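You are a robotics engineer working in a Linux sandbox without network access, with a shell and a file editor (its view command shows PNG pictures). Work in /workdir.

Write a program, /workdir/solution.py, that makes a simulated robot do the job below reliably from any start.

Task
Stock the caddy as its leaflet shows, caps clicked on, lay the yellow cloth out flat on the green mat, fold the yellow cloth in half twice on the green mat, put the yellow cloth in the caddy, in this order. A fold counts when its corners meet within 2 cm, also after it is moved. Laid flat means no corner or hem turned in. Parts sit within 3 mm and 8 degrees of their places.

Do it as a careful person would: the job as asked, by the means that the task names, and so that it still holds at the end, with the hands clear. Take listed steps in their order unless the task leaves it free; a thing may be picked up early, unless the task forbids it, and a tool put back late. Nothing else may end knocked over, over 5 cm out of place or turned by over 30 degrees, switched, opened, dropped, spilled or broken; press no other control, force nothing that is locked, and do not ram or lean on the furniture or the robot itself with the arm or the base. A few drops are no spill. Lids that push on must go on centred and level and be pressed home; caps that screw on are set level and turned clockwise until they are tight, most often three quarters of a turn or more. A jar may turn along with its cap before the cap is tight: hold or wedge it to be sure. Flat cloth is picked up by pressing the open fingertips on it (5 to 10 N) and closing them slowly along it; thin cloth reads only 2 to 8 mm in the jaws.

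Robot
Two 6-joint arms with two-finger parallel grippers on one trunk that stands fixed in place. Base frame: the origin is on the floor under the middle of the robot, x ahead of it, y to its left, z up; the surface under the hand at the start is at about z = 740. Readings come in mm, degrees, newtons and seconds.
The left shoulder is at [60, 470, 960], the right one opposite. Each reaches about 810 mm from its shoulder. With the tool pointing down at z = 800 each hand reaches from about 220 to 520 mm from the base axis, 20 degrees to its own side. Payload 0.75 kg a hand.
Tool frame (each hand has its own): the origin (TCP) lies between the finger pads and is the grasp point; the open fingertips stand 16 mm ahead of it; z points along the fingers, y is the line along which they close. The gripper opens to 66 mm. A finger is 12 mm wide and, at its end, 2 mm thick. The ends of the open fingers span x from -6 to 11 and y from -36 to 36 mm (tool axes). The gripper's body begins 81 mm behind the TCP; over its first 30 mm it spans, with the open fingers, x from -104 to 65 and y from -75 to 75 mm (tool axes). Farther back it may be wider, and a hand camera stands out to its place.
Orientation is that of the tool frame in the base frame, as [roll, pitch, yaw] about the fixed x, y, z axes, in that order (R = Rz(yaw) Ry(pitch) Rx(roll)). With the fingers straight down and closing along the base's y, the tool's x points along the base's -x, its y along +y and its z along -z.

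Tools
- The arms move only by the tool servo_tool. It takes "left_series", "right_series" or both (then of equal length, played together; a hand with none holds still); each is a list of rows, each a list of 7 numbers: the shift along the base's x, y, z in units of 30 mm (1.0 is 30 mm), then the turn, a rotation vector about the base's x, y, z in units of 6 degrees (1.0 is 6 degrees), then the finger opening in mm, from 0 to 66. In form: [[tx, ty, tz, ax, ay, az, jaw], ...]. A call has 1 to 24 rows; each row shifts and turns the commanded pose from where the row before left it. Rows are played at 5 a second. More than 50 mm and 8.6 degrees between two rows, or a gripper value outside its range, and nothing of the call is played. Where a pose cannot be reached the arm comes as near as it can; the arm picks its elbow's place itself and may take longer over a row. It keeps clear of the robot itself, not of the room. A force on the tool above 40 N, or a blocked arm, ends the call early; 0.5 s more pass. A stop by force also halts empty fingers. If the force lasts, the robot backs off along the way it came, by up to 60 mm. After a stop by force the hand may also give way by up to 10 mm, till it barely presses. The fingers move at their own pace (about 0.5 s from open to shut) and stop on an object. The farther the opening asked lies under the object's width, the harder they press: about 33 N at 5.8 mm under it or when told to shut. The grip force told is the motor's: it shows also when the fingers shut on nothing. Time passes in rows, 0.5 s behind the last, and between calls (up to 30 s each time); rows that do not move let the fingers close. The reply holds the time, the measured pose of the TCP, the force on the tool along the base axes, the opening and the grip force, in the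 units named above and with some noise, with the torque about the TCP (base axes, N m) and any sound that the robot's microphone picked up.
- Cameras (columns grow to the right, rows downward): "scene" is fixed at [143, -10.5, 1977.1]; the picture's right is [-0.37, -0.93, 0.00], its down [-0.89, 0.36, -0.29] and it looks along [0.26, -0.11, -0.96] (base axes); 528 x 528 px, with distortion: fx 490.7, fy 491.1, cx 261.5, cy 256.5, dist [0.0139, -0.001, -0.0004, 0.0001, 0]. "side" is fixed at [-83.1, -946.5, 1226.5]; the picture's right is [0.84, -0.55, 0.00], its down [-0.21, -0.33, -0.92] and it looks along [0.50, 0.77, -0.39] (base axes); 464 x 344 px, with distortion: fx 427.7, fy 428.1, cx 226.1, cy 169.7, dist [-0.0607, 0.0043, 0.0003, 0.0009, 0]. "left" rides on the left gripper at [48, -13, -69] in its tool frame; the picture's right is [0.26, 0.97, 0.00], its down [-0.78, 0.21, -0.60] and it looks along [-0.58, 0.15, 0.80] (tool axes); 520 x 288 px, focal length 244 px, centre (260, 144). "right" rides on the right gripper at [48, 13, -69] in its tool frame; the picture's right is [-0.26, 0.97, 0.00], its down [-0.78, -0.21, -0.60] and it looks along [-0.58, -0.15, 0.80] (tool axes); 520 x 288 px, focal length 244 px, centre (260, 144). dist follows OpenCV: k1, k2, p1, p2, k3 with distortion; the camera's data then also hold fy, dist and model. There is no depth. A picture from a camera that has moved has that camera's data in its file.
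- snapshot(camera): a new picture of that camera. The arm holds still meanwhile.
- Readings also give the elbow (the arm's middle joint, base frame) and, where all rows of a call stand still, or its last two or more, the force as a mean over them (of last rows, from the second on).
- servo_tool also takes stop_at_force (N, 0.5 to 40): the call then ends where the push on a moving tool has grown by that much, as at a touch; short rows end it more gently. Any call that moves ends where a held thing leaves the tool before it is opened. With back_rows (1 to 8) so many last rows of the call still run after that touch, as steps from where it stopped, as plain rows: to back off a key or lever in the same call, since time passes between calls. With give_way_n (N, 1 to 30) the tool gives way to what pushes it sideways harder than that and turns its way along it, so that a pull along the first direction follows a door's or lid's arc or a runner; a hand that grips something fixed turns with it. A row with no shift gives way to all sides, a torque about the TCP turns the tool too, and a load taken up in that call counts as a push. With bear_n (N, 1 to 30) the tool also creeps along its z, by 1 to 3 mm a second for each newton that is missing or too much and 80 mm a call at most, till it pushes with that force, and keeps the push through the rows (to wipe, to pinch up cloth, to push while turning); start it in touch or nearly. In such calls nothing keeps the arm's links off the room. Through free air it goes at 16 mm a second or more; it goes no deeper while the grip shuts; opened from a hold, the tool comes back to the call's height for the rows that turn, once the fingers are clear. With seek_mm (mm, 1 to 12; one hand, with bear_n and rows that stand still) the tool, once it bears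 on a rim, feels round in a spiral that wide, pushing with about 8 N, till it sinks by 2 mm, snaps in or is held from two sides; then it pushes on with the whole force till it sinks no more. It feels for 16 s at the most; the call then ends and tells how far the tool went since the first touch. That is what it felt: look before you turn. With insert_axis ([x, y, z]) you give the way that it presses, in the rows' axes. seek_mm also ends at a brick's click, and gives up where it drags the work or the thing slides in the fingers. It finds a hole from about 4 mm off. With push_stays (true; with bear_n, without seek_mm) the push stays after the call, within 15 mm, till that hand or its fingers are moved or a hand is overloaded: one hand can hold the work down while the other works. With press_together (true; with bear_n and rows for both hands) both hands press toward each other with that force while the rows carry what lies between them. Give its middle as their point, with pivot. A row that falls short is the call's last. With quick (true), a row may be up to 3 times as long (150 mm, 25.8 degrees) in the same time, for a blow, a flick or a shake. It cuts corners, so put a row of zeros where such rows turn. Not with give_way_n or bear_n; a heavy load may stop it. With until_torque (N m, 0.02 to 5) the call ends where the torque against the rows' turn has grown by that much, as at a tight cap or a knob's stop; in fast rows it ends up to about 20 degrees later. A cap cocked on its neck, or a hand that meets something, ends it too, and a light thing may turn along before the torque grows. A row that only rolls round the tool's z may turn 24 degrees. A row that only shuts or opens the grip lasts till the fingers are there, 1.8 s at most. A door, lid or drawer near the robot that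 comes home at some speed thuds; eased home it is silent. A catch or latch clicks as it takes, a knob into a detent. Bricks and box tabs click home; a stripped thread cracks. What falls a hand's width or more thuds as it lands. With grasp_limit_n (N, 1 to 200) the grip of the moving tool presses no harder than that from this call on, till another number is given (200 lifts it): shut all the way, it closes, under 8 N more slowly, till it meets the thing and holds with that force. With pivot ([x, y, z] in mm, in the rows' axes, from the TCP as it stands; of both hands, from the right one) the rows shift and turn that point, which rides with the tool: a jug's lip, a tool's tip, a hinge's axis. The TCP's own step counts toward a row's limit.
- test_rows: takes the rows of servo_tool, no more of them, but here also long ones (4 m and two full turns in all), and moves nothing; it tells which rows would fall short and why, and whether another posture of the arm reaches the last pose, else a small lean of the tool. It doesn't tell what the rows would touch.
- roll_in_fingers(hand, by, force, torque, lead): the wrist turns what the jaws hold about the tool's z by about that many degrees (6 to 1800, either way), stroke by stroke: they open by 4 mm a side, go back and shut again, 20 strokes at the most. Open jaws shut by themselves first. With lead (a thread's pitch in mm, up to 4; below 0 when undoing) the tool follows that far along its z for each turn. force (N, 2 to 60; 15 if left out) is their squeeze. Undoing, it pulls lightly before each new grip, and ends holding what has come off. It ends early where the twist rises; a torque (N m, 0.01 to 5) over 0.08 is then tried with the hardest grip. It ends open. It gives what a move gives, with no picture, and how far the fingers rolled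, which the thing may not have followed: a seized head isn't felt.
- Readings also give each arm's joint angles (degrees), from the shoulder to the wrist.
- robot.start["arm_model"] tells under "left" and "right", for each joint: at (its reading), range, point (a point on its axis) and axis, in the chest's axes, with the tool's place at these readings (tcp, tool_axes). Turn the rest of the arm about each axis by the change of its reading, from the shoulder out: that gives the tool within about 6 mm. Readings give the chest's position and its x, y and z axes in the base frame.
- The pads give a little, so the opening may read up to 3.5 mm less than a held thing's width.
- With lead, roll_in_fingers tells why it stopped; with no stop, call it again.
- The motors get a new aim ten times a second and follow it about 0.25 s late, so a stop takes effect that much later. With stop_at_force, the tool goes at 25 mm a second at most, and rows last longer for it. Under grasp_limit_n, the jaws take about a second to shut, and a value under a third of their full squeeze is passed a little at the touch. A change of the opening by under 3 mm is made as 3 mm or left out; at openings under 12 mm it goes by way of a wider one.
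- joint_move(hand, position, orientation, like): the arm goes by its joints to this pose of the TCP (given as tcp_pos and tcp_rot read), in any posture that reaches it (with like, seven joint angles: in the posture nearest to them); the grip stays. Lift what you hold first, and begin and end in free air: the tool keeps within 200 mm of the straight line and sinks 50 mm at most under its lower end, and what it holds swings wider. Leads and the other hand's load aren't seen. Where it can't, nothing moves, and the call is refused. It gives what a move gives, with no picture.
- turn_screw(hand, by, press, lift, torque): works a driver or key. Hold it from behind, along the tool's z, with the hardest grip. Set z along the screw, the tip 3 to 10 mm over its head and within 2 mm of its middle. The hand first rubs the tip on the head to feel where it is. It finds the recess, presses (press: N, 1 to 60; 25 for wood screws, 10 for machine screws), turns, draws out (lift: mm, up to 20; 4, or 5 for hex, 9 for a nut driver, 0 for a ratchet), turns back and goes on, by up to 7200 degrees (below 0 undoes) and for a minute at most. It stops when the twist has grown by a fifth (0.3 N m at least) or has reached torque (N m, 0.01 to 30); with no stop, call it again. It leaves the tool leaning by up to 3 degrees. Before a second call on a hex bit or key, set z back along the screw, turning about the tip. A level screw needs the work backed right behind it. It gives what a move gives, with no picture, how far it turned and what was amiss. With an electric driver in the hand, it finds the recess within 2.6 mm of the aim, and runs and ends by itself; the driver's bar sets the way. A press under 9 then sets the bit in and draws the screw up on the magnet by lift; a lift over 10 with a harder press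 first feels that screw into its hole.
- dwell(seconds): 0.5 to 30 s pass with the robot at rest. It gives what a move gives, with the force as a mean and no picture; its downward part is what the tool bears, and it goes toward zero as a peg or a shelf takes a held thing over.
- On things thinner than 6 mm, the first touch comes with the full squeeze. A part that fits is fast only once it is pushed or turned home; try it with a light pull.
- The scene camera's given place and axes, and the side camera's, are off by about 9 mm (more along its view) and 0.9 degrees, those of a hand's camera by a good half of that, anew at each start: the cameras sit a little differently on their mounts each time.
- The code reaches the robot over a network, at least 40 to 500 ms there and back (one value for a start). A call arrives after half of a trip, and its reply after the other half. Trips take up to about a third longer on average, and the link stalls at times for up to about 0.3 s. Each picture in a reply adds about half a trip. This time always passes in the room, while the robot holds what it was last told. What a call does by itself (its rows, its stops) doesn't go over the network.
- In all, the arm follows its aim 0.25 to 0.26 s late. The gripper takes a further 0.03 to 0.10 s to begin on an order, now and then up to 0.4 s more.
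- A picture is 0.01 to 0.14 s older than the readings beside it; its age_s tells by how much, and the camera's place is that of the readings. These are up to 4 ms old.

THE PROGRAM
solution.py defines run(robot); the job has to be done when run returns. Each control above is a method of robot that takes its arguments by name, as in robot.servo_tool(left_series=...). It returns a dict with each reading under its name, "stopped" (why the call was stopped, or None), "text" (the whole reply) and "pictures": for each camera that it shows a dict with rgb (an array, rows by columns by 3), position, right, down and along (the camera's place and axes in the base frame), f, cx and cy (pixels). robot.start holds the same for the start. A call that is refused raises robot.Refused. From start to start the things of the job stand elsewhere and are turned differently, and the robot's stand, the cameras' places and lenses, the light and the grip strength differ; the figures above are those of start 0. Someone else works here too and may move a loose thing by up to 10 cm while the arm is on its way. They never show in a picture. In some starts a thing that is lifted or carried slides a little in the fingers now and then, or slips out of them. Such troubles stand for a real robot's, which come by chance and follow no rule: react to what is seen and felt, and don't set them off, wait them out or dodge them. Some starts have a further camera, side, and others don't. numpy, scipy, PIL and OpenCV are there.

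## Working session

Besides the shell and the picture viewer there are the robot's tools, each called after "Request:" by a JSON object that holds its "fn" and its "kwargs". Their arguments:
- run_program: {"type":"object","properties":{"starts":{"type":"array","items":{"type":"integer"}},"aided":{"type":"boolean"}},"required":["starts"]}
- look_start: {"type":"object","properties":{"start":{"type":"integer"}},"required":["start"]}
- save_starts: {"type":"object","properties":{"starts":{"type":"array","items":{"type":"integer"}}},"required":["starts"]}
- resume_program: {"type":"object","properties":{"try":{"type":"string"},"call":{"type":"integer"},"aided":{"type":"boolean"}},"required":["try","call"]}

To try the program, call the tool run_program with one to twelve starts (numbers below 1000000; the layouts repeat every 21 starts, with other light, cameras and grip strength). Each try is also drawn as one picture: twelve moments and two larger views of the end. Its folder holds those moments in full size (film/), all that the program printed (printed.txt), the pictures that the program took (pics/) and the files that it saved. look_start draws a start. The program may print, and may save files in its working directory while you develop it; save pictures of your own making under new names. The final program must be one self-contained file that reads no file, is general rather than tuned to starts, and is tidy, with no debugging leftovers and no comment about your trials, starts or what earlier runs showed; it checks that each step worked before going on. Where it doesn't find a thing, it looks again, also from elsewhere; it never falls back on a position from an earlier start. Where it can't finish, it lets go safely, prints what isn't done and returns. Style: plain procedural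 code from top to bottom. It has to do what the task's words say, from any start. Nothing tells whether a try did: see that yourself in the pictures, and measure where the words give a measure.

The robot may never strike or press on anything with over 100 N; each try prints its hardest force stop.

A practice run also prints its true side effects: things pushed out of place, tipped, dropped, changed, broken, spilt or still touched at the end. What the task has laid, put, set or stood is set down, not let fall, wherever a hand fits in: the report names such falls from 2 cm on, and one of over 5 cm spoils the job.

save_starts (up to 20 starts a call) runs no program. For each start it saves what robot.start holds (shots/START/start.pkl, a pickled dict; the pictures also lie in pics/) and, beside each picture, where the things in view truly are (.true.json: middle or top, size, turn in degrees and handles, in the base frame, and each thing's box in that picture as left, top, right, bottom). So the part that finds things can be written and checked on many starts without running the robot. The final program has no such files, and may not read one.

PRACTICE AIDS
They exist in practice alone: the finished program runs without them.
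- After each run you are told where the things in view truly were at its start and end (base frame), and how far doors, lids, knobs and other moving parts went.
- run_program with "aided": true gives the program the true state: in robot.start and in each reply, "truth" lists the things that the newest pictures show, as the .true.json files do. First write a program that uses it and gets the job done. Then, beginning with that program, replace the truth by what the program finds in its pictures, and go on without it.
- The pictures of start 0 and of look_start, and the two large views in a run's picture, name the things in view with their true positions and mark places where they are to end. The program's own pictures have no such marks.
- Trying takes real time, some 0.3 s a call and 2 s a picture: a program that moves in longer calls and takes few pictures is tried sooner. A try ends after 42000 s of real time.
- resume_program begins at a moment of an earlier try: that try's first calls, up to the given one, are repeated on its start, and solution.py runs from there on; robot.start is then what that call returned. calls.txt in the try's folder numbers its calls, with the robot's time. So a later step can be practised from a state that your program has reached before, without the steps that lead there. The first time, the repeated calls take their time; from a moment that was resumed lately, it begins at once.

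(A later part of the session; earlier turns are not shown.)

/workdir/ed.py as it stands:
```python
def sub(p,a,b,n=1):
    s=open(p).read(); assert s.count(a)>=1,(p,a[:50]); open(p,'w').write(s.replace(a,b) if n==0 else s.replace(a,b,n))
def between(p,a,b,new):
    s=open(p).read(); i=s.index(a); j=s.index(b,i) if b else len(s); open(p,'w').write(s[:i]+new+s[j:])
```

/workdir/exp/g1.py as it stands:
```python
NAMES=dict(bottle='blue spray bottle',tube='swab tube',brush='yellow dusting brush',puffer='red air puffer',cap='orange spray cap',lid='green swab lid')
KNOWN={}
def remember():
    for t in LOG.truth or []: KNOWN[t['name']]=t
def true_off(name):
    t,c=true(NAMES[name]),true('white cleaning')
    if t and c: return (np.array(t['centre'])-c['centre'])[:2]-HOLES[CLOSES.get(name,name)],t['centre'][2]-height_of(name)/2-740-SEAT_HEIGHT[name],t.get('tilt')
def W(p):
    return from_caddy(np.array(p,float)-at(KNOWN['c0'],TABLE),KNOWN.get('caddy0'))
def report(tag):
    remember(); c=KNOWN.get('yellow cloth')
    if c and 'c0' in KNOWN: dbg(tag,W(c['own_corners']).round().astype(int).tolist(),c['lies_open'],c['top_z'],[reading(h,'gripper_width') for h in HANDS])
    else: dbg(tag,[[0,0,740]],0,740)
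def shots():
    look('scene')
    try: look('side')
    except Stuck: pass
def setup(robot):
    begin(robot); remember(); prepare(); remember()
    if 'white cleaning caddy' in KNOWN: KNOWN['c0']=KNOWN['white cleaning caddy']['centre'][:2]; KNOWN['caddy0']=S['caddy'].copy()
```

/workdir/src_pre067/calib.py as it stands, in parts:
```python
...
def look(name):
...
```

Request:
{"fn": "run_program", "kwargs": {"starts": [103,104,105,106,107,108,109,110,111,112,113,114], "aided": true}}

```text
start 103: the program crashed; ended at 611 s after 402 calls; force stops 0; side effects: clean cloth is still touched; picture: runs/067_start103/film.png
truly, at the start (base frame, mm): blue spray bottle middle [319.0, -260.0, 793.0], turned -83.0 degrees; swab tube middle [308.0, -486.0, 781.0], turned 82.0 degrees; yellow dusting brush middle [404.0, -448.0, 785.0], turned -121.0 degrees; red air puffer middle [345.0, -132.0, 796.0], turned -47.0 degrees; orange spray cap middle [369.0, -31.0, 752.0], turned 73.0 degrees; green swab lid middle [285.0, -394.0, 748.0], turned 175.0 degrees; yellow cloth middle [522.0, -69.0, 758.0], its own corners [[470.0, -35.0, 741.0], [451.0, -103.0, 776.0], [628.0, -155.0, 741.0], [537.0, -11.0, 767.0]], 23% lying open; green mat top [575.0, -34.0, 740.0], turned -90.0 degrees; caddy top [471.0, -310.0, 744.0], turned -90.0 degrees; white cleaning caddy middle [500.0, -310.0, 754.0], turned -90.0 degrees
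truly, at the end (base frame, mm): blue spray bottle middle [602.0, -239.0, 797.0], turned -46.0 degrees; swab tube middle [602.0, -288.0, 785.0], turned -168.0 degrees; yellow dusting brush middle [602.0, -330.0, 789.0], turned -90.0 degrees; red air puffer middle [602.0, -377.0, 800.0], turned -52.0 degrees; orange spray cap middle [602.0, -239.0, 842.0], turned 79.0 degrees; green swab lid middle [602.0, -288.0, 824.0], turned 128.0 degrees; yellow cloth middle [360.0, 119.0, 748.0], its own corners [[423.0, 269.0, 744.0], [429.0, -25.0, 741.0], [430.0, -31.0, 742.0], [427.0, 256.0, 743.0]], 47% lying open; green mat top [575.0, -34.0, 740.0], turned -90.0 degrees; caddy top [471.0, -310.0, 744.0], turned -90.0 degrees; white cleaning caddy middle [500.0, -310.0, 754.0], turned -90.0 degrees
[66 92s] The bottle is in its place.
[101 143s] The tube is in its place.
[134 192s] The brush is in its place.
[181 257s] The puffer is in its place.
[222 313s] The lid is in its place.
[262 368s] The cap is in its place.
[263 369s] stocked ['bottle', 'tube', 'brush', 'puffer', 'lid', 'cap']
[389 587s] The cloth lies flat, with its corners within 8 mm of a square's.
Traceback (most recent call last):
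  File "solution.py", line 2498, in run
    _run(lg)
    ~~~~^^^^
  File "solution.py", line 2454, in run
    if again_until(fold_first, spread_cloth(), spread_cloth) and again_until(fold_second, see_folded(1), lambda: see_folded(1)):
       ~~~~~~~~~~~^^^^^^^^^^^^^^^^^^^^^^^^^^^^^^^^^^^^^^^^^^
  File "solution.py", line 2336, in again_until
    if not seen or step(*seen):
                   ~~~~^^^^^^^
  File "solution.py", line 2211, in fold_first
    shots()
    ~~~~~^^
  File "solution.py", line 2428, in shots
    try: look('side')
         ~~~~^^^^^^^^
  File "solution.py", line 461, in look
    return nudged(raw, S["model"][name])
                       ~~~~~~~~~~^^^^^^
KeyError: 'side'

start 104: the program crashed; ended at 1192 s after 724 calls; force stops 0; side effects: clean cloth is still touched; picture: runs/067_start104/film.png
truly, at the start (base frame, mm): blue spray bottle middle [390.0, -33.0, 794.0], turned -29.0 degrees; swab tube middle [320.0, -260.0, 781.0], turned -40.0 degrees; yellow dusting brush middle [296.0, -188.0, 785.0], turned -80.0 degrees; red air puffer middle [284.0, -47.0, 796.0], turned 34.0 degrees; orange spray cap middle [328.0, -353.0, 752.0], turned 89.0 degrees; green swab lid middle [363.0, -403.0, 748.0], turned 140.0 degrees; yellow cloth middle [463.0, -48.0, 759.0], its own corners [[410.0, 5.0, 741.0], [399.0, -91.0, 784.0], [544.0, -131.0, 741.0], [510.0, 5.0, 744.0]], 26% lying open; green mat top [574.0, 15.0, 740.0], turned -90.0 degrees; caddy top [471.0, -260.0, 744.0], turned -90.0 degrees; white cleaning caddy middle [500.0, -260.0, 754.0], turned -90.0 degrees; caddy leaflet middle [765.0, -143.0, 873.0], turned -87.0 degrees; brass thumb nut middle [357.0, -570.0, 750.0], turned -90.0 degrees
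truly, at the end (base frame, mm): blue spray bottle middle [601.0, -190.0, 797.0], turned -52.0 degrees; swab tube middle [601.0, -237.0, 785.0], turned 10.0 degrees; yellow dusting brush middle [600.0, -280.0, 789.0], turned -89.0 degrees; red air puffer middle [600.0, -328.0, 800.0], turned 15.0 degrees; orange spray cap middle [601.0, -190.0, 842.0], turned 169.0 degrees; green swab lid middle [601.0, -237.0, 824.0], turned 102.0 degrees; yellow cloth middle [359.0, 122.0, 749.0], its own corners [[423.0, 269.0, 741.0], [422.0, 265.0, 751.0], [430.0, -25.0, 744.0], [427.0, -18.0, 742.0]], 47% lying open; green mat top [574.0, 15.0, 740.0], turned -90.0 degrees; caddy top [470.0, -260.0, 744.0], turned -90.0 degrees; white cleaning caddy middle [499.0, -260.0, 754.0], turned -90.0 degrees
[70 99s] The bottle is in its place.
[104 147s] The tube is in its place.
[260 362s] The brush is in its place.
[309 432s] The puffer is in its place.
[339 477s] The lid is in its place.
[373 528s] The cap is in its place.
[374 529s] stocked ['bottle', 'tube', 'brush', 'puffer', 'lid', 'cap']
[711 1168s] The cloth lies flat, with its corners within 7 mm of a square's.
Traceback (most recent call last):
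  File "solution.py", line 2498, in run
    _run(lg)
    ~~~~^^^^
  File "solution.py", line 2454, in run
    if again_until(fold_first, spread_cloth(), spread_cloth) and again_until(fold_second, see_folded(1), lambda: see_folded(1)):
       ~~~~~~~~~~~^^^^^^^^^^^^^^^^^^^^^^^^^^^^^^^^^^^^^^^^^^
  File "solution.py", line 2336, in again_until
    if not seen or step(*seen):
                   ~~~~^^^^^^^
  File "solution.py", line 2211, in fold_first
    shots()
    ~~~~~^^
  File "solution.py", line 2428, in shots
    try: look('side')
         ~~~~^^^^^^^^
  File "solution.py", line 461, in look
    return nudged(raw, S["model"][name])
                       ~~~~~~~~~~^^^^^^
KeyError: 'side'

start 105: the program crashed; ended at 945 s after 521 calls; force stops 0; side effects: clean cloth is still touched; picture: runs/067_start105/film.png
truly, at the start (base frame, mm): blue spray bottle middle [393.0, -454.0, 793.0], turned -93.0 degrees; swab tube middle [340.0, -459.0, 781.0], turned 42.0 degrees; yellow dusting brush middle [288.0, -250.0, 785.0], turned -97.0 degrees; red air puffer middle [359.0, -151.0, 796.0], turned -36.0 degrees; orange spray cap middle [301.0, -513.0, 752.0], turned -149.0 degrees; green swab lid middle [290.0, -336.0, 748.0], turned -67.0 degrees; yellow cloth middle [494.0, -137.0, 763.0], its own corners [[464.0, -96.0, 741.0], [408.0, -142.0, 764.0], [572.0, -219.0, 768.0], [532.0, -93.0, 741.0]], 22% lying open; green mat top [574.0, -35.0, 740.0], turned -90.0 degrees; caddy top [471.0, -310.0, 744.0], turned -90.0 degrees; white cleaning caddy middle [500.0, -310.0, 754.0], turned -90.0 degrees; caddy leaflet middle [763.0, -215.0, 873.0], turned -88.0 degrees; brass thumb nut middle [357.0, -620.0, 750.0], turned -90.0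 degrees; finned aluminium block middle [447.0, -648.0, 757.0], turned -86.0 degrees; burnt processor middle [262.0, -633.0, 755.0], turned -90.0 degrees; pink chip rest middle [262.0, -633.0, 746.0], turned -90.0 degrees
truly, at the end (base frame, mm): blue spray bottle middle [601.0, -240.0, 797.0], turned -111.0 degrees; swab tube middle [602.0, -288.0, 785.0], turned 143.0 degrees; yellow dusting brush middle [602.0, -330.0, 789.0], turned -91.0 degrees; red air puffer middle [601.0, -377.0, 800.0], turned -40.0 degrees; orange spray cap middle [601.0, -240.0, 842.0], turned -122.0 degrees; green swab lid middle [602.0, -288.0, 824.0], turned -132.0 degrees; yellow cloth middle [360.0, 113.0, 749.0], its own corners [[430.0, 255.0, 745.0], [429.0, 262.0, 741.0], [425.0, -34.0, 741.0], [420.0, -29.0, 761.0]], 46% lying open; green mat top [574.0, -35.0, 740.0], turned -90.0 degrees; caddy top [471.0, -310.0, 744.0], turned -90.0 degrees; white cleaning caddy middle [500.0, -310.0, 754.0], turned -90.0 degrees; white data lead middle [392.0, 672.0, 743.0]
[68 107s] The bottle is in its place.
[100 159s] The tube is in its place.
[132 213s] The brush is in its place.
[165 269s] The puffer is in its place.
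[196 322s] The lid is in its place.
[229 375s] The cap is in its place.
[230 376s] stocked ['bottle', 'tube', 'brush', 'puffer', 'lid', 'cap']
[508 916s] The cloth lies flat, with its corners within 7 mm of a square's.
Traceback (most recent call last):
  File "solution.py", line 2498, in run
    _run(lg)
    ~~~~^^^^
  File "solution.py", line 2454, in run
    if again_until(fold_first, spread_cloth(), spread_cloth) and again_until(fold_second, see_folded(1), lambda: see_folded(1)):
       ~~~~~~~~~~~^^^^^^^^^^^^^^^^^^^^^^^^^^^^^^^^^^^^^^^^^^
  File "solution.py", line 2336, in again_until
    if not seen or step(*seen):
                   ~~~~^^^^^^^
  File "solution.py", line 2211, in fold_first
    shots()
    ~~~~~^^
  File "solution.py", line 2428, in shots
    try: look('side')
         ~~~~^^^^^^^^
  File "solution.py", line 461, in look
    return nudged(raw, S["model"][name])
                       ~~~~~~~~~~^^^^^^
KeyError: 'side'

start 106: the program crashed; ended at 687 s after 437 calls; force stops 0; side effects: clean cloth is still touched; picture: runs/067_start106/film.png
truly, at the start (base frame, mm): blue spray bottle middle [412.0, -445.0, 793.0], turned 9.0 degrees; swab tube middle [510.0, -413.0, 781.0], turned 136.0 degrees; yellow dusting brush middle [323.0, -206.0, 785.0], turned -73.0 degrees; red air puffer middle [404.0, 41.0, 796.0], turned -85.0 degrees; orange spray cap middle [329.0, -28.0, 752.0], turned -75.0 degrees; green swab lid middle [328.0, -149.0, 748.0], turned 165.0 degrees; yellow cloth middle [509.0, -32.0, 756.0], its own corners [[458.0, 3.0, 741.0], [438.0, -77.0, 749.0], [621.0, -75.0, 741.0], [522.0, 33.0, 741.0]], 27% lying open; green mat top [574.0, 15.0, 740.0], turned -90.0 degrees; caddy top [471.0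, -260.0, 744.0], turned -90.0 degrees; white cleaning caddy middle [500.0, -260.0, 754.0], turned -90.0 degrees
truly, at the end (base frame, mm): blue spray bottle middle [600.0, -191.0, 797.0], turned 93.0 degrees; swab tube middle [601.0, -238.0, 785.0], turned 168.0 degrees; yellow dusting brush middle [600.0, -281.0, 789.0], turned -92.0 degrees; red air puffer middle [600.0, -328.0, 800.0], turned -103.0 degrees; orange spray cap middle [600.0, -191.0, 842.0], turned -136.0 degrees; green swab lid middle [601.0, -238.0, 824.0], turned -113.0 degrees; yellow cloth middle [362.0, 105.0, 749.0], its own corners [[428.0, -43.0, 742.0], [430.0, -39.0, 742.0], [428.0, 252.0, 750.0], [426.0, 254.0, 741.0]], 46% lying open; green mat top [574.0, 15.0, 740.0], turned -90.0 degrees; caddy top [469.0, -260.0, 744.0], turned -90.0 degrees; white cleaning caddy middle [498.0, -260.0, 754.0], turned -90.0 degrees
[66 93s] The bottle is in its place.
[111 151s] The tube is in its place.
[145 203s] The brush is in its place.
[228 319s] The puffer is in its place.
[258 364s] The lid is in its place.
[289 409s] The cap is in its place.
[290 411s] stocked ['bottle', 'tube', 'brush', 'puffer', 'lid', 'cap']
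[424 663s] The cloth lies flat, with its corners within 7 mm of a square's.
Traceback (most recent call last):
  File "solution.py", line 2498, in run
    _run(lg)
    ~~~~^^^^
  File "solution.py", line 2454, in run
    if again_until(fold_first, spread_cloth(), spread_cloth) and again_until(fold_second, see_folded(1), lambda: see_folded(1)):
       ~~~~~~~~~~~^^^^^^^^^^^^^^^^^^^^^^^^^^^^^^^^^^^^^^^^^^
  File "solution.py", line 2336, in again_until
    if not seen or step(*seen):
                   ~~~~^^^^^^^
  File "solution.py", line 2211, in fold_first
    shots()
    ~~~~~^^
  File "solution.py", line 2428, in shots
    try: look('side')
         ~~~~^^^^^^^^
  File "solution.py", line 461, in look
    return nudged(raw, S["model"][name])
                       ~~~~~~~~~~^^^^^^
KeyError: 'side'

start 107: the program crashed; ended at 611 s after 423 calls; force stops 0; side effects: clean cloth is still touched; picture: runs/067_start107/film.png
truly, at the start (base frame, mm): blue spray bottle middle [427.0, 68.0, 793.0], turned 163.0 degrees; swab tube middle [472.0, -370.0, 781.0], turned -32.0 degrees; yellow dusting brush middle [280.0, -174.0, 785.0], turned -78.0 degrees; red air puffer middle [368.0, -4.0, 796.0], turned 71.0 degrees; orange spray cap middle [292.0, -382.0, 752.0], turned -180.0 degrees; green swab lid middle [316.0, -303.0, 748.0], turned 39.0 degrees; yellow cloth middle [538.0, 10.0, 758.0], its own corners [[502.0, 43.0, 741.0], [480.0, -34.0, 747.0], [645.0, -57.0, 741.0], [556.0, 65.0, 741.0]], 24% lying open; green mat top [574.0, 66.0, 740.0], turned -90.0 degrees; caddy top [471.0, -210.0, 744.0], turned -90.0 degrees; white cleaning caddy middle [500.0, -210.0, 754.0], turned -90.0 degrees
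truly, at the end (base frame, mm): blue spray bottle middle [602.0, -140.0, 797.0], turned 151.0 degrees; swab tube middle [602.0, -187.0, 785.0], turned 44.0 degrees; yellow dusting brush middle [601.0, -230.0, 789.0], turned -90.0 degrees; red air puffer middle [601.0, -277.0, 800.0], turned 60.0 degrees; orange spray cap middle [602.0, -140.0, 842.0], turned 132.0 degrees; green swab lid middle [602.0, -187.0, 824.0], turned 138.0 degrees; yellow cloth middle [364.0, 118.0, 748.0], its own corners [[433.0, -27.0, 749.0], [435.0, -28.0, 741.0], [427.0, 266.0, 741.0], [430.0, 268.0, 742.0]], 49% lying open; green mat top [574.0, 66.0, 740.0], turned -90.0 degrees; caddy top [471.0, -210.0, 744.0], turned -90.0 degrees; white cleaning caddy middle [500.0, -210.0, 754.0], turned -90.0 degrees
[66 85s] The bottle is in its place.
[99 127s] The tube is in its place.
[131 171s] The brush is in its place.
[166 220s] The puffer is in its place.
[197 263s] The lid is in its place.
[264 345s] The cap is in its place.
[265 346s] stocked ['bottle', 'tube', 'brush', 'puffer', 'lid', 'cap']
[410 589s] The cloth lies flat, with its corners within 7 mm of a square's.
Traceback (most recent call last):
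  File "solution.py", line 2498, in run
    _run(lg)
    ~~~~^^^^
  File "solution.py", line 2454, in run
    if again_until(fold_first, spread_cloth(), spread_cloth) and again_until(fold_second, see_folded(1), lambda: see_folded(1)):
       ~~~~~~~~~~~^^^^^^^^^^^^^^^^^^^^^^^^^^^^^^^^^^^^^^^^^^
  File "solution.py", line 2336, in again_until
    if not seen or step(*seen):
                   ~~~~^^^^^^^
  File "solution.py", line 2211, in fold_first
    shots()
    ~~~~~^^
  File "solution.py", line 2428, in shots
    try: look('side')
         ~~~~^^^^^^^^
  File "solution.py", line 461, in look
    return nudged(raw, S["model"][name])
                       ~~~~~~~~~~^^^^^^
KeyError: 'side'

start 108: the program crashed; ended at 716 s after 487 calls; force stops 0; side effects: clean cloth is still touched; picture: runs/067_start108/film.png
truly, at the start (base frame, mm): blue spray bottle middle [374.0, -201.0, 793.0], turned 73.0 degrees; swab tube middle [353.0, -400.0, 781.0], turned -75.0 degrees; yellow dusting brush middle [367.0, -288.0, 785.0], turned -96.0 degrees; red air puffer middle [504.0, -71.0, 796.0], turned 70.0 degrees; orange spray cap middle [372.0, 80.0, 752.0], turned 139.0 degrees; green swab lid middle [482.0, -410.0, 748.0], turned -130.0 degrees; yellow cloth middle [565.0, 8.0, 758.0], its own corners [[520.0, 42.0, 741.0], [475.0, -22.0, 754.0], [668.0, -53.0, 741.0], [560.0, 66.0, 755.0]], 27% lying open; green mat top [624.0, 15.0, 740.0], turned -90.0 degrees; caddy top [521.0, -260.0, 744.0], turned -90.0 degrees
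truly, at the end (base frame, mm): blue spray bottle middle [651.0, -190.0, 797.0], turned 125.0 degrees; swab tube middle [652.0, -238.0, 785.0], turned -1.0 degrees; yellow dusting brush middle [652.0, -279.0, 789.0], turned -90.0 degrees; red air puffer middle [651.0, -328.0, 800.0], turned 78.0 degrees; orange spray cap middle [651.0, -190.0, 842.0], turned 135.0 degrees; green swab lid middle [652.0, -238.0, 824.0], turned 117.0 degrees; yellow cloth middle [416.0, 128.0, 747.0], its own corners [[477.0, -21.0, 741.0], [487.0, 274.0, 741.0], [489.0, 273.0, 747.0], [485.0, -18.0, 741.0]], 47% lying open; green mat top [624.0, 15.0, 740.0], turned -90.0 degrees; caddy top [521.0, -260.0, 744.0], turned -90.0 degrees; white cleaning caddy middle [550.0, -260.0, 754.0], turned -90.0 degrees
[66 86s] The bottle is in its place.
[98 128s] The tube is in its place.
[146 184s] The brush is in its place.
[200 252s] The puffer is in its place.
[229 295s] The lid is in its place.
[259 335s] The cap is in its place.
[260 336s] stocked ['bottle', 'tube', 'brush', 'puffer', 'lid', 'cap']
[474 693s] The cloth lies flat, with its corners within 6 mm of a square's.
Traceback (most recent call last):
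  File "solution.py", line 2498, in run
    _run(lg)
    ~~~~^^^^
  File "solution.py", line 2454, in run
    if again_until(fold_first, spread_cloth(), spread_cloth) and again_until(fold_second, see_folded(1), lambda: see_folded(1)):
       ~~~~~~~~~~~^^^^^^^^^^^^^^^^^^^^^^^^^^^^^^^^^^^^^^^^^^
  File "solution.py", line 2336, in again_until
    if not seen or step(*seen):
                   ~~~~^^^^^^^
  File "solution.py", line 2211, in fold_first
    shots()
    ~~~~~^^
  File "solution.py", line 2428, in shots
    try: look('side')
         ~~~~^^^^^^^^
  File "solution.py", line 461, in look
    return nudged(raw, S["model"][name])
                       ~~~~~~~~~~^^^^^^
KeyError: 'side'

start 109: the program crashed; ended at 1000 s after 684 calls; force stops 0; side effects: clean cloth is still touched; picture: runs/067_start109/film.png
truly, at the start (base frame, mm): blue spray bottle middle [310.0, -376.0, 793.0], turned -63.0 degrees; swab tube middle [397.0, -416.0, 781.0], turned -2.0 degrees; yellow dusting brush middle [303.0, -288.0, 785.0], turned -66.0 degrees; red air puffer middle [411.0, -2.0, 796.0], turned -20.0 degrees; orange spray cap middle [307.0, -137.0, 752.0], turned -124.0 degrees; green swab lid middle [477.0, -122.0, 748.0], turned -169.0 degrees; yellow cloth middle [511.0, -10.0, 758.0], its own corners [[455.0, 13.0, 743.0], [451.0, -64.0, 746.0], [619.0, -69.0, 741.0], [525.0, 52.0, 741.0]], 24% lying open; green mat top [574.0, 15.0, 740.0], turned -90.0 degrees; caddy top [471.0, -260.0, 744.0], turned -90.0 degrees; white cleaning caddy middle [500.0, -260.0, 754.0], turned -90.0 degrees; caddy leaflet middle [774.0, -210.0, 873.0], turned -90.0 degrees
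truly, at the end (base frame, mm): blue spray bottle middle [601.0, -190.0, 797.0], turned 5.0 degrees; swab tube middle [602.0, -237.0, 785.0], turned 78.0 degrees; yellow dusting brush middle [601.0, -280.0, 789.0], turned -90.0 degrees; red air puffer middle [601.0, -328.0, 800.0], turned -32.0 degrees; orange spray cap middle [601.0, -190.0, 842.0], turned -88.0 degrees; green swab lid middle [602.0, -237.0, 824.0], turned 165.0 degrees; yellow cloth middle [364.0, 112.0, 750.0], its own corners [[431.0, 262.0, 741.0], [433.0, -31.0, 741.0], [432.0, -34.0, 747.0], [434.0, 258.0, 748.0]], 47% lying open; green mat top [574.0, 15.0, 740.0], turned -90.0 degrees; caddy top [471.0, -260.0, 744.0], turned -90.0 degrees; white cleaning caddy middle [500.0, -260.0, 754.0], turned -90.0 degrees
[67 82s] The bottle is in its place.
[100 122s] The tube is in its place.
[132 162s] The brush is in its place.
[208 248s] The puffer is in its place.
[237 284s] The lid is in its place.
[268 324s] The cap is in its place.
[269 325s] stocked ['bottle', 'tube', 'brush', 'puffer', 'lid', 'cap']
[671 979s] The cloth lies flat, with its corners within 5 mm of a square's.
Traceback (most recent call last):
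  File "solution.py", line 2498, in run
    _run(lg)
    ~~~~^^^^
  File "solution.py", line 2454, in run
    if again_until(fold_first, spread_cloth(), spread_cloth) and again_until(fold_second, see_folded(1), lambda: see_folded(1)):
       ~~~~~~~~~~~^^^^^^^^^^^^^^^^^^^^^^^^^^^^^^^^^^^^^^^^^^
  File "solution.py", line 2336, in again_until
    if not seen or step(*seen):
                   ~~~~^^^^^^^
  File "solution.py", line 2211, in fold_first
    shots()
    ~~~~~^^
  File "solution.py", line 2428, in shots
    try: look('side')
         ~~~~^^^^^^^^
  File "solution.py", line 461, in look
    return nudged(raw, S["model"][name])
                       ~~~~~~~~~~^^^^^^
KeyError: 'side'

start 110: the program crashed; ended at 613 s after 388 calls; force stops 0; side effects: clean cloth is still touched; picture: runs/067_start110/film.png
truly, at the start (base frame, mm): blue spray bottle middle [294.0, 38.0, 793.0], turned -24.0 degrees; swab tube middle [456.0, -414.0, 781.0], turned 94.0 degrees; yellow dusting brush middle [314.0, -206.0, 785.0], turned -88.0 degrees; red air puffer middle [491.0, -79.0, 796.0], turned 46.0 degrees; orange spray cap middle [314.0, -79.0, 752.0], turned -86.0 degrees; green swab lid middle [362.0, -398.0, 748.0], turned -97.0 degrees; yellow cloth middle [481.0, 24.0, 758.0], its own corners [[432.0, 59.0, 741.0], [399.0, -10.0, 747.0], [594.0, -38.0, 741.0], [481.0, 83.0, 748.0]], 28% lying open; green mat top [574.0, 15.0, 740.0], turned -90.0 degrees; caddy top [471.0, -260.0, 744.0], turned -90.0 degrees; white cleaning caddy middle [500.0, -260.0, 754.0], turned -90.0 degrees
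truly, at the end (base frame, mm): blue spray bottle middle [602.0, -190.0, 797.0], turned -59.0 degrees; swab tube middle [602.0, -238.0, 785.0], turned 163.0 degrees; yellow dusting brush middle [602.0, -280.0, 789.0], turned -90.0 degrees; red air puffer middle [601.0, -327.0, 800.0], turned 51.0 degrees; orange spray cap middle [602.0, -190.0, 842.0], turned -73.0 degrees; green swab lid middle [602.0, -238.0, 824.0], turned -133.0 degrees; yellow cloth middle [349.0, 137.0, 748.0], its own corners [[400.0, 294.0, 742.0], [412.0, 286.0, 741.0], [426.0, -9.0, 741.0], [426.0, -2.0, 743.0]], 47% lying open; green mat top [574.0, 15.0, 740.0], turned -90.0 degrees; caddy top [471.0, -260.0, 744.0], turned -90.0 degrees; white cleaning caddy middle [500.0, -260.0, 754.0], turned -90.0 degrees
[96 133s] The bottle is in its place.
[129 178s] The tube is in its place.
[161 227s] The brush is in its place.
[193 276s] The puffer is in its place.
[223 320s] The lid is in its place.
[255 367s] The cap is in its place.
[256 368s] stocked ['bottle', 'tube', 'brush', 'puffer', 'lid', 'cap']
[375 589s] The cloth lies flat, with its corners within 5 mm of a square's.
Traceback (most recent call last):
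  File "solution.py", line 2498, in run
    _run(lg)
    ~~~~^^^^
  File "solution.py", line 2454, in run
    if again_until(fold_first, spread_cloth(), spread_cloth) and again_until(fold_second, see_folded(1), lambda: see_folded(1)):
       ~~~~~~~~~~~^^^^^^^^^^^^^^^^^^^^^^^^^^^^^^^^^^^^^^^^^^
  File "solution.py", line 2336, in again_until
    if not seen or step(*seen):
                   ~~~~^^^^^^^
  File "solution.py", line 2211, in fold_first
    shots()
    ~~~~~^^
  File "solution.py", line 2428, in shots
    try: look('side')
         ~~~~^^^^^^^^
  File "solution.py", line 461, in look
    return nudged(raw, S["model"][name])
                       ~~~~~~~~~~^^^^^^
KeyError: 'side'

start 111: the program crashed; ended at 677 s after 489 calls; force stops 0; side effects: clean cloth is still touched; picture: runs/067_start111/film.png
truly, at the start (base frame, mm): blue spray bottle middle [288.0, -202.0, 793.0], turned -95.0 degrees; swab tube middle [374.0, -412.0, 781.0], turned -82.0 degrees; yellow dusting brush middle [292.0, -328.0, 785.0], turned -67.0 degrees; red air puffer middle [394.0, -41.0, 796.0], turned -152.0 degrees; orange spray cap middle [329.0, -424.0, 752.0], turned -143.0 degrees; green swab lid middle [361.0, -104.0, 748.0], turned 57.0 degrees; yellow cloth middle [506.0, 65.0, 756.0], its own corners [[463.0, 108.0, 741.0], [424.0, 38.0, 754.0], [586.0, -8.0, 741.0], [534.0, 128.0, 742.0]], 29% lying open; green mat top [574.0, 15.0, 740.0], turned -90.0 degrees; caddy top [471.0, -260.0, 744.0], turned -90.0 degrees; white cleaning caddy middle [500.0, -260.0, 754.0], turned -90.0 degrees
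truly, at the end (base frame, mm): blue spray bottle middle [601.0, -189.0, 797.0], turned -56.0 degrees; swab tube middle [601.0, -238.0, 785.0], turned 8.0 degrees; yellow dusting brush middle [600.0, -280.0, 789.0], turned -90.0 degrees; red air puffer middle [599.0, -327.0, 800.0], turned -159.0 degrees; orange spray cap middle [601.0, -189.0, 842.0], turned -49.0 degrees; green swab lid middle [601.0, -238.0, 824.0], turned 120.0 degrees; yellow cloth middle [363.0, 109.0, 748.0], its own corners [[434.0, 254.0, 750.0], [432.0, 255.0, 741.0], [427.0, -33.0, 741.0], [431.0, -41.0, 741.0]], 48% lying open; green mat top [574.0, 15.0, 740.0], turned -90.0 degrees; caddy top [469.0, -259.0, 744.0], turned -90.0 degrees; white cleaning caddy middle [498.0, -259.0, 754.0], turned -90.0 degrees
[66 81s] The bottle is in its place.
[98 120s] The tube is in its place.
[130 163s] The brush is in its place.
[196 241s] The puffer is in its place.
[227 280s] The lid is in its place.
[307 378s] The cap is in its place.
[308 379s] stocked ['bottle', 'tube', 'brush', 'puffer', 'lid', 'cap']
[476 656s] The cloth lies flat, with its corners within 6 mm of a square's.
Traceback (most recent call last):
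  File "solution.py", line 2498, in run
    _run(lg)
    ~~~~^^^^
  File "solution.py", line 2454, in run
    if again_until(fold_first, spread_cloth(), spread_cloth) and again_until(fold_second, see_folded(1), lambda: see_folded(1)):
       ~~~~~~~~~~~^^^^^^^^^^^^^^^^^^^^^^^^^^^^^^^^^^^^^^^^^^
  File "solution.py", line 2336, in again_until
    if not seen or step(*seen):
                   ~~~~^^^^^^^
  File "solution.py", line 2211, in fold_first
    shots()
    ~~~~~^^
  File "solution.py", line 2428, in shots
    try: look('side')
         ~~~~^^^^^^^^
  File "solution.py", line 461, in look
    return nudged(raw, S["model"][name])
                       ~~~~~~~~~~^^^^^^
KeyError: 'side'

start 112: the program crashed; ended at 592 s after 408 calls; force stops 0; side effects: clean cloth is still touched; picture: runs/067_start112/film.png
truly, at the start (base frame, mm): blue spray bottle middle [301.0, -373.0, 793.0], turned -42.0 degrees; swab tube middle [459.0, -466.0, 781.0], turned 52.0 degrees; yellow dusting brush middle [287.0, -252.0, 785.0], turned -84.0 degrees; red air puffer middle [358.0, 7.0, 796.0], turned 175.0 degrees; orange spray cap middle [387.0, -417.0, 752.0], turned 33.0 degrees; green swab lid middle [330.0, -227.0, 748.0], turned -19.0 degrees; yellow cloth middle [488.0, 7.0, 757.0], its own corners [[452.0, 72.0, 741.0], [431.0, -51.0, 750.0], [536.0, -78.0, 741.0], [547.0, 57.0, 741.0]], 30% lying open; green mat top [574.0, 16.0, 740.0], turned -90.0 degrees; caddy top [471.0, -260.0, 744.0], turned -90.0 degrees; white cleaning caddy middle [500.0, -260.0, 754.0], turned -90.0 degrees
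truly, at the end (base frame, mm): blue spray bottle middle [602.0, -189.0, 797.0], turned 26.0 degrees; swab tube middle [602.0, -237.0, 785.0], turned 125.0 degrees; yellow dusting brush middle [601.0, -280.0, 789.0], turned -89.0 degrees; red air puffer middle [601.0, -327.0, 800.0], turned 163.0 degrees; orange spray cap middle [602.0, -189.0, 842.0], turned -15.0 degrees; green swab lid middle [602.0, -237.0, 824.0], turned 58.0 degrees; yellow cloth middle [358.0, 121.0, 748.0], its own corners [[426.0, 268.0, 743.0], [427.0, -23.0, 750.0], [426.0, -22.0, 742.0], [422.0, 268.0, 741.0]], 47% lying open; green mat top [574.0, 16.0, 740.0], turned -90.0 degrees; caddy top [471.0, -260.0, 744.0], turned -90.0 degrees; white cleaning caddy middle [500.0, -260.0, 754.0], turned -90.0 degrees
[66 85s] The bottle is in its place.
[111 139s] The tube is in its place.
[146 189s] The brush is in its place.
[179 236s] The puffer is in its place.
[228 303s] The lid is in its place.
[263 348s] The cap is in its place.
[264 349s] stocked ['bottle', 'tube', 'brush', 'puffer', 'lid', 'cap']
[395 570s] The cloth lies flat, with its corners within 6 mm of a square's.
Traceback (most recent call last):
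  File "solution.py", line 2498, in run
    _run(lg)
    ~~~~^^^^
  File "solution.py", line 2454, in run
    if again_until(fold_first, spread_cloth(), spread_cloth) and again_until(fold_second, see_folded(1), lambda: see_folded(1)):
       ~~~~~~~~~~~^^^^^^^^^^^^^^^^^^^^^^^^^^^^^^^^^^^^^^^^^^
  File "solution.py", line 2336, in again_until
    if not seen or step(*seen):
                   ~~~~^^^^^^^
  File "solution.py", line 2211, in fold_first
    shots()
    ~~~~~^^
  File "solution.py", line 2428, in shots
    try: look('side')
         ~~~~^^^^^^^^
  File "solution.py", line 461, in look
    return nudged(raw, S["model"][name])
                       ~~~~~~~~~~^^^^^^
KeyError: 'side'

start 113: the program crashed; ended at 662 s after 367 calls; force stops 0; side effects: clean cloth is still touched; picture: runs/067_start113/film.png
truly, at the start (base frame, mm): blue spray bottle middle [304.0, -392.0, 793.0], turned -68.0 degrees; swab tube middle [377.0, -478.0, 781.0], turned 148.0 degrees; yellow dusting brush middle [289.0, -313.0, 785.0], turned -108.0 degrees; red air puffer middle [422.0, -72.0, 796.0], turned 39.0 degrees; orange spray cap middle [476.0, -424.0, 752.0], turned -19.0 degrees; green swab lid middle [325.0, -156.0, 748.0], turned -5.0 degrees; yellow cloth middle [438.0, 36.0, 756.0], its own corners [[408.0, 76.0, 741.0], [354.0, 34.0, 748.0], [512.0, -73.0, 741.0], [478.0, 84.0, 746.0]], 26% lying open; green mat top [574.0, 16.0, 740.0], turned -90.0 degrees; caddy top [471.0, -260.0, 744.0], turned -90.0 degrees; white cleaning caddy middle [500.0, -260.0, 754.0], turned -90.0 degrees
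truly, at the end (base frame, mm): blue spray bottle middle [601.0, -190.0, 797.0], turned 3.0 degrees; swab tube middle [602.0, -238.0, 785.0], turned -103.0 degrees; yellow dusting brush middle [602.0, -280.0, 789.0], turned -92.0 degrees; red air puffer middle [601.0, -327.0, 800.0], turned 36.0 degrees; orange spray cap middle [601.0, -190.0, 842.0], turned 64.0 degrees; green swab lid middle [602.0, -238.0, 824.0], turned 81.0 degrees; yellow cloth middle [359.0, 112.0, 748.0], its own corners [[429.0, -32.0, 741.0], [411.0, 258.0, 753.0], [424.0, 253.0, 762.0], [431.0, -36.0, 742.0]], 47% lying open; green mat top [574.0, 16.0, 740.0], turned -90.0 degrees; caddy top [471.0, -260.0, 744.0], turned -90.0 degrees; white cleaning caddy middle [500.0, -260.0, 754.0], turned -90.0 degrees
[72 120s] The bottle is in its place.
[106 175s] The tube is in its place.
[138 224s] The brush is in its place.
[170 279s] The puffer is in its place.
[199 327s] The lid is in its place.
[229 376s] The cap is in its place.
[230 377s] stocked ['bottle', 'tube', 'brush', 'puffer', 'lid', 'cap']
[354 636s] The cloth lies flat, with its corners within 7 mm of a square's.
Traceback (most recent call last):
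  File "solution.py", line 2498, in run
    _run(lg)
    ~~~~^^^^
  File "solution.py", line 2454, in run
    if again_until(fold_first, spread_cloth(), spread_cloth) and again_until(fold_second, see_folded(1), lambda: see_folded(1)):
       ~~~~~~~~~~~^^^^^^^^^^^^^^^^^^^^^^^^^^^^^^^^^^^^^^^^^^
  File "solution.py", line 2336, in again_until
    if not seen or step(*seen):
                   ~~~~^^^^^^^
  File "solution.py", line 2211, in fold_first
    shots()
    ~~~~~^^
  File "solution.py", line 2428, in shots
    try: look('side')
         ~~~~^^^^^^^^
  File "solution.py", line 461, in look
    return nudged(raw, S["model"][name])
                       ~~~~~~~~~~^^^^^^
KeyError: 'side'

start 114: the program crashed; ended at 521 s after 367 calls; force stops 0; side effects: clean cloth is still touched; picture: runs/067_start114/film.png
truly, at the start (base frame, mm): blue spray bottle middle [396.0, 22.0, 793.0], turned 56.0 degrees; swab tube middle [385.0, -441.0, 781.0], turned -100.0 degrees; yellow dusting brush middle [298.0, -293.0, 785.0], turned -74.0 degrees; red air puffer middle [264.0, 6.0, 796.0], turned 122.0 degrees; orange spray cap middle [295.0, -77.0, 752.0], turned 175.0 degrees; green swab lid middle [300.0, -350.0, 748.0], turned 98.0 degrees; yellow cloth middle [485.0, -70.0, 756.0], its own corners [[438.0, -37.0, 741.0], [412.0, -107.0, 745.0], [594.0, -115.0, 741.0], [481.0, 3.0, 743.0]], 28% lying open; green mat top [574.0, 16.0, 740.0], turned -90.0 degrees; caddy top [471.0, -260.0, 744.0], turned -90.0 degrees; white cleaning caddy middle [500.0, -260.0, 754.0], turned -90.0 degrees; caddy leaflet middle [762.0, -225.0, 873.0], turned -92.0 degrees
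truly, at the end (base frame, mm): blue spray bottle middle [601.0, -190.0, 797.0], turned 30.0 degrees; swab tube middle [602.0, -237.0, 785.0], turned -2.0 degrees; yellow dusting brush middle [602.0, -280.0, 789.0], turned -93.0 degrees; red air puffer middle [601.0, -327.0, 800.0], turned 101.0 degrees; orange spray cap middle [601.0, -190.0, 842.0], turned 102.0 degrees; green swab lid middle [602.0, -237.0, 824.0], turned 42.0 degrees; yellow cloth middle [359.0, 120.0, 748.0], its own corners [[426.0, -30.0, 741.0], [426.0, 267.0, 741.0], [430.0, 265.0, 742.0], [428.0, -28.0, 742.0]], 48% lying open; green mat top [574.0, 16.0, 740.0], turned -90.0 degrees; caddy top [471.0, -260.0, 744.0], turned -90.0 degrees; white cleaning caddy middle [500.0, -260.0, 754.0], turned -90.0 degrees
[70 90s] The bottle is in its place.
[103 132s] The tube is in its place.
[135 174s] The brush is in its place.
[179 233s] The puffer is in its place.
[212 279s] The lid is in its place.
[243 321s] The cap is in its place.
[244 322s] stocked ['bottle', 'tube', 'brush', 'puffer', 'lid', 'cap']
[354 499s] The cloth lies flat, with its corners within 5 mm of a square's.
Traceback (most recent call last):
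  File "solution.py", line 2498, in run
    _run(lg)
    ~~~~^^^^
  File "solution.py", line 2454, in run
    if again_until(fold_first, spread_cloth(), spread_cloth) and again_until(fold_second, see_folded(1), lambda: see_folded(1)):
       ~~~~~~~~~~~^^^^^^^^^^^^^^^^^^^^^^^^^^^^^^^^^^^^^^^^^^
  File "solution.py", line 2336, in again_until
    if not seen or step(*seen):
                   ~~~~^^^^^^^
  File "solution.py", line 2211, in fold_first
    shots()
    ~~~~~^^
  File "solution.py", line 2428, in shots
    try: look('side')
         ~~~~^^^^^^^^
  File "solution.py", line 461, in look
    return nudged(raw, S["model"][name])
                       ~~~~~~~~~~^^^^^^
KeyError: 'side'
```

```bash
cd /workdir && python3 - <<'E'
from ed import *
sub('exp/g1.py',"""    try: look('side')
    except Stuck: pass
""","")
E
grep -n "def shots" -A3 exp/g1.py; ls runs/067_start104; du -sh runs/067*| head -3; grep -n "^def look\b\|^def look(" -A22 src/*.py; for s in 103 104 105 106 107 108 109 110 111 112 113 114; do echo $s $(grep -c STOP runs/067_start$s/dbg.txt) $(grep DONE runs/067_start$s/dbg.txt | cut -d']' -f2- | tr -d '\n' | cut -c1-420); done
```

```text
14:def shots():
15-    look('scene')
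16-def setup(robot):
17-    begin(robot); remember(); prepare(); remember()
calls.txt
dbg.txt
film
film.png
log.pkl
pics
printed.txt
solution.py
state.pkl
85M	runs/067_start103
140M	runs/067_start104
104M	runs/067_start105
src/calib.py:92:def look(name):
src/calib.py-93-    raw = raw_view(name, call("snapshot", camera=name)["pictures"][name])
src/calib.py-94-    if name not in HANDS:
src/calib.py-95-        return nudged(raw, S["model"][name])
src/calib.py-96-    raw["chain"] = chain(name, read_joints(name))
src/calib.py-97-    raw["free"] = clear_of_fingers(raw, reading(name, "gripper_width"))
src/calib.py-98-    return dict(calibrated(raw, S["model"][name]), raw=raw)
src/calib.py-99-
src/calib.py-100-
src/calib.py-101-def fit_mount(hand, views):
src/calib.py-102-    """Finds how the camera sits on the hand from the outline of the open fingers."""
src/calib.py-103-    background = np.max([view["rgb"].max(2) for view in views], 0)
src/calib.py-104-    image = cv2.GaussianBlur(np.minimum(background, 130).astype(np.float32), (0, 0), 0.7)
src/calib.py-105-    camera = dict(views[0], **camera_in_tool(hand), free=np.ones(image.shape, np.float32))
src/calib.py-106-    samples, x = finger_outline(OPEN), np.zeros(6)
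src/calib.py-107-    for radius in (40, 25, 12, 6, 3):
src/calib.py-108-        pixels, normals, found = find_edges(nudged(camera, x), image, samples, radius, 6)
src/calib.py-109-        edges = samples[found, :3], pixels[found], normals[found]
src/calib.py-110-        x = least_squares(lambda x: np.r_[softened(edge_errors(nudged(camera, x), *edges), radius / 6),
src/calib.py-111-                                          0.5 * x / MODEL_SPREAD[9:]], x).x
src/calib.py-112-    S["model"][hand][9:] = x
src/calib.py-113-    S["fingers"][hand] = camera, edges
src/calib.py-114-
103 0 DONE bottle (array([-0.5, 0.5]), 0.0, 0) DONE tube (array([1.5, 1.3]), -0.5, 0) DONE brush (array([0.5, 0. ]), 0.0, 0) DONE puffer (array([0.5, 0.3]), 0.0, 0) DONE lid (array([0.5, 0.3]), 0.0, 0) DONE cap (array([0.5, 1.5]), 0.0, 0)
104 3 DONE bottle (array([0.5, 1.5]), 0.0, 0) DONE tube (array([0.5, 1.3]), -0.5, 0) DONE brush (array([-0.5, 1. ]), 0.0, 0) DONE puffer (array([-0.5, -0.7]), 0.0, 0) DONE lid (array([0.5, 1.3]), 0.0, 0) DONE cap (array([0.5, 0.5]), 0.0, 0)
105 2 DONE bottle (array([0.5, 0.5]), 0.0, 0) DONE tube (array([1.5, 0.3]), -0.5, 0) DONE brush (array([0.5, 0. ]), 0.0, 0) DONE puffer (array([-0.5, 0.3]), 0.0, 0) DONE lid (array([0.5, 0.3]), 0.0, 0) DONE cap (array([-0.5, 0.5]), 0.0, 0)
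106 0 DONE bottle (array([-0.5, 1.5]), 0.0, 0) DONE tube (array([0.5, 1.3]), -0.5, 0) DONE brush (array([0.5, 0. ]), 0.0, 0) DONE puffer (array([-0.5, -0.7]), 0.0, 0) DONE lid (array([0.5, 0.3]), 0.0, 0) DONE cap (array([ 0.5, -0.5]), 0.0, 0)
107 1 DONE bottle (array([0.5, 1.5]), 0.0, 0) DONE tube (array([0.5, 1.3]), -0.5, 0) DONE brush (array([0.5, 0. ]), 0.0, 0) DONE puffer (array([0.5, 0.3]), 0.0, 0) DONE lid (array([1.5, 1.3]), 0.0, 0) DONE cap (array([0.5, 0.5]), 0.0, 0)
108 2 DONE bottle (array([0.5, 1.5]), 0.0, 0) DONE tube (array([0.5, 1.3]), -0.5, 0) DONE brush (array([0.5, 1. ]), 0.0, 0) DONE puffer (array([ 0.5, -0.7]), 0.0, 0) DONE lid (array([0.5, 0.3]), 0.0, 0) DONE cap (array([-0.5, 0.5]), 0.0, 0)
109 7 DONE bottle (array([-0.5, 0.5]), 0.0, 0) DONE tube (array([0.5, 1.3]), -0.5, 0) DONE brush (array([-0.5, 0. ]), 0.0, 0) DONE puffer (array([-0.5, 0.3]), 0.0, 0) DONE lid (array([0.5, 1.3]), 0.0, 0) DONE cap (array([-0.5, 0.5]), 0.0, 0)
110 1 DONE bottle (array([0.5, 0.5]), 0.0, 0) DONE tube (array([1.5, 0.3]), -0.5, 0) DONE brush (array([0.5, 0. ]), 0.0, 0) DONE puffer (array([-0.5, 0.3]), 0.0, 0) DONE lid (array([0.5, 0.3]), 0.0, 0) DONE cap (array([0.5, 0.5]), 0.0, 0)
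111 4 DONE bottle (array([0.5, 1.5]), 0.0, 0) DONE tube (array([0.5, 1.3]), -0.5, 0) DONE brush (array([-0.5, 0. ]), 0.0, 0) DONE puffer (array([-0.5, -0.7]), 0.0, 0) DONE lid (array([ 1.5, -0.7]), 0.0, 0) DONE cap (array([1.5, 0.5]), 0.0, 0)
112 2 DONE bottle (array([-0.5, 1.5]), 0.0, 0) DONE tube (array([0.5, 1.3]), -0.5, 0) DONE brush (array([0.5, 0. ]), 0.0, 0) DONE puffer (array([-0.5, 0.3]), 0.0, 0) DONE lid (array([0.5, 1.3]), 0.0, 0) DONE cap (array([0.5, 1.5]), 0.0, 0)
113 2 DONE bottle (array([-0.5, 0.5]), 0.0, 0) DONE tube (array([0.5, 1.3]), -0.5, 0) DONE brush (array([0.5, 0. ]), 0.0, 0) DONE puffer (array([0.5, 0.3]), 0.0, 0) DONE lid (array([0.5, 0.3]), 0.0, 0) DONE cap (array([-0.5, 0.5]), 0.0, 0)
114 1 DONE bottle (array([-0.5, 0.5]), 0.0, 0) DONE tube (array([0.5, 1.3]), -0.5, 0) DONE brush (array([0.5, 0. ]), 0.0, 0) DONE puffer (array([-0.5, 0.3]), 0.0, 0) DONE lid (array([0.5, 1.3]), 0.0, 0) DONE cap (array([-0.5, 0.5]), 0.0, 0)
```

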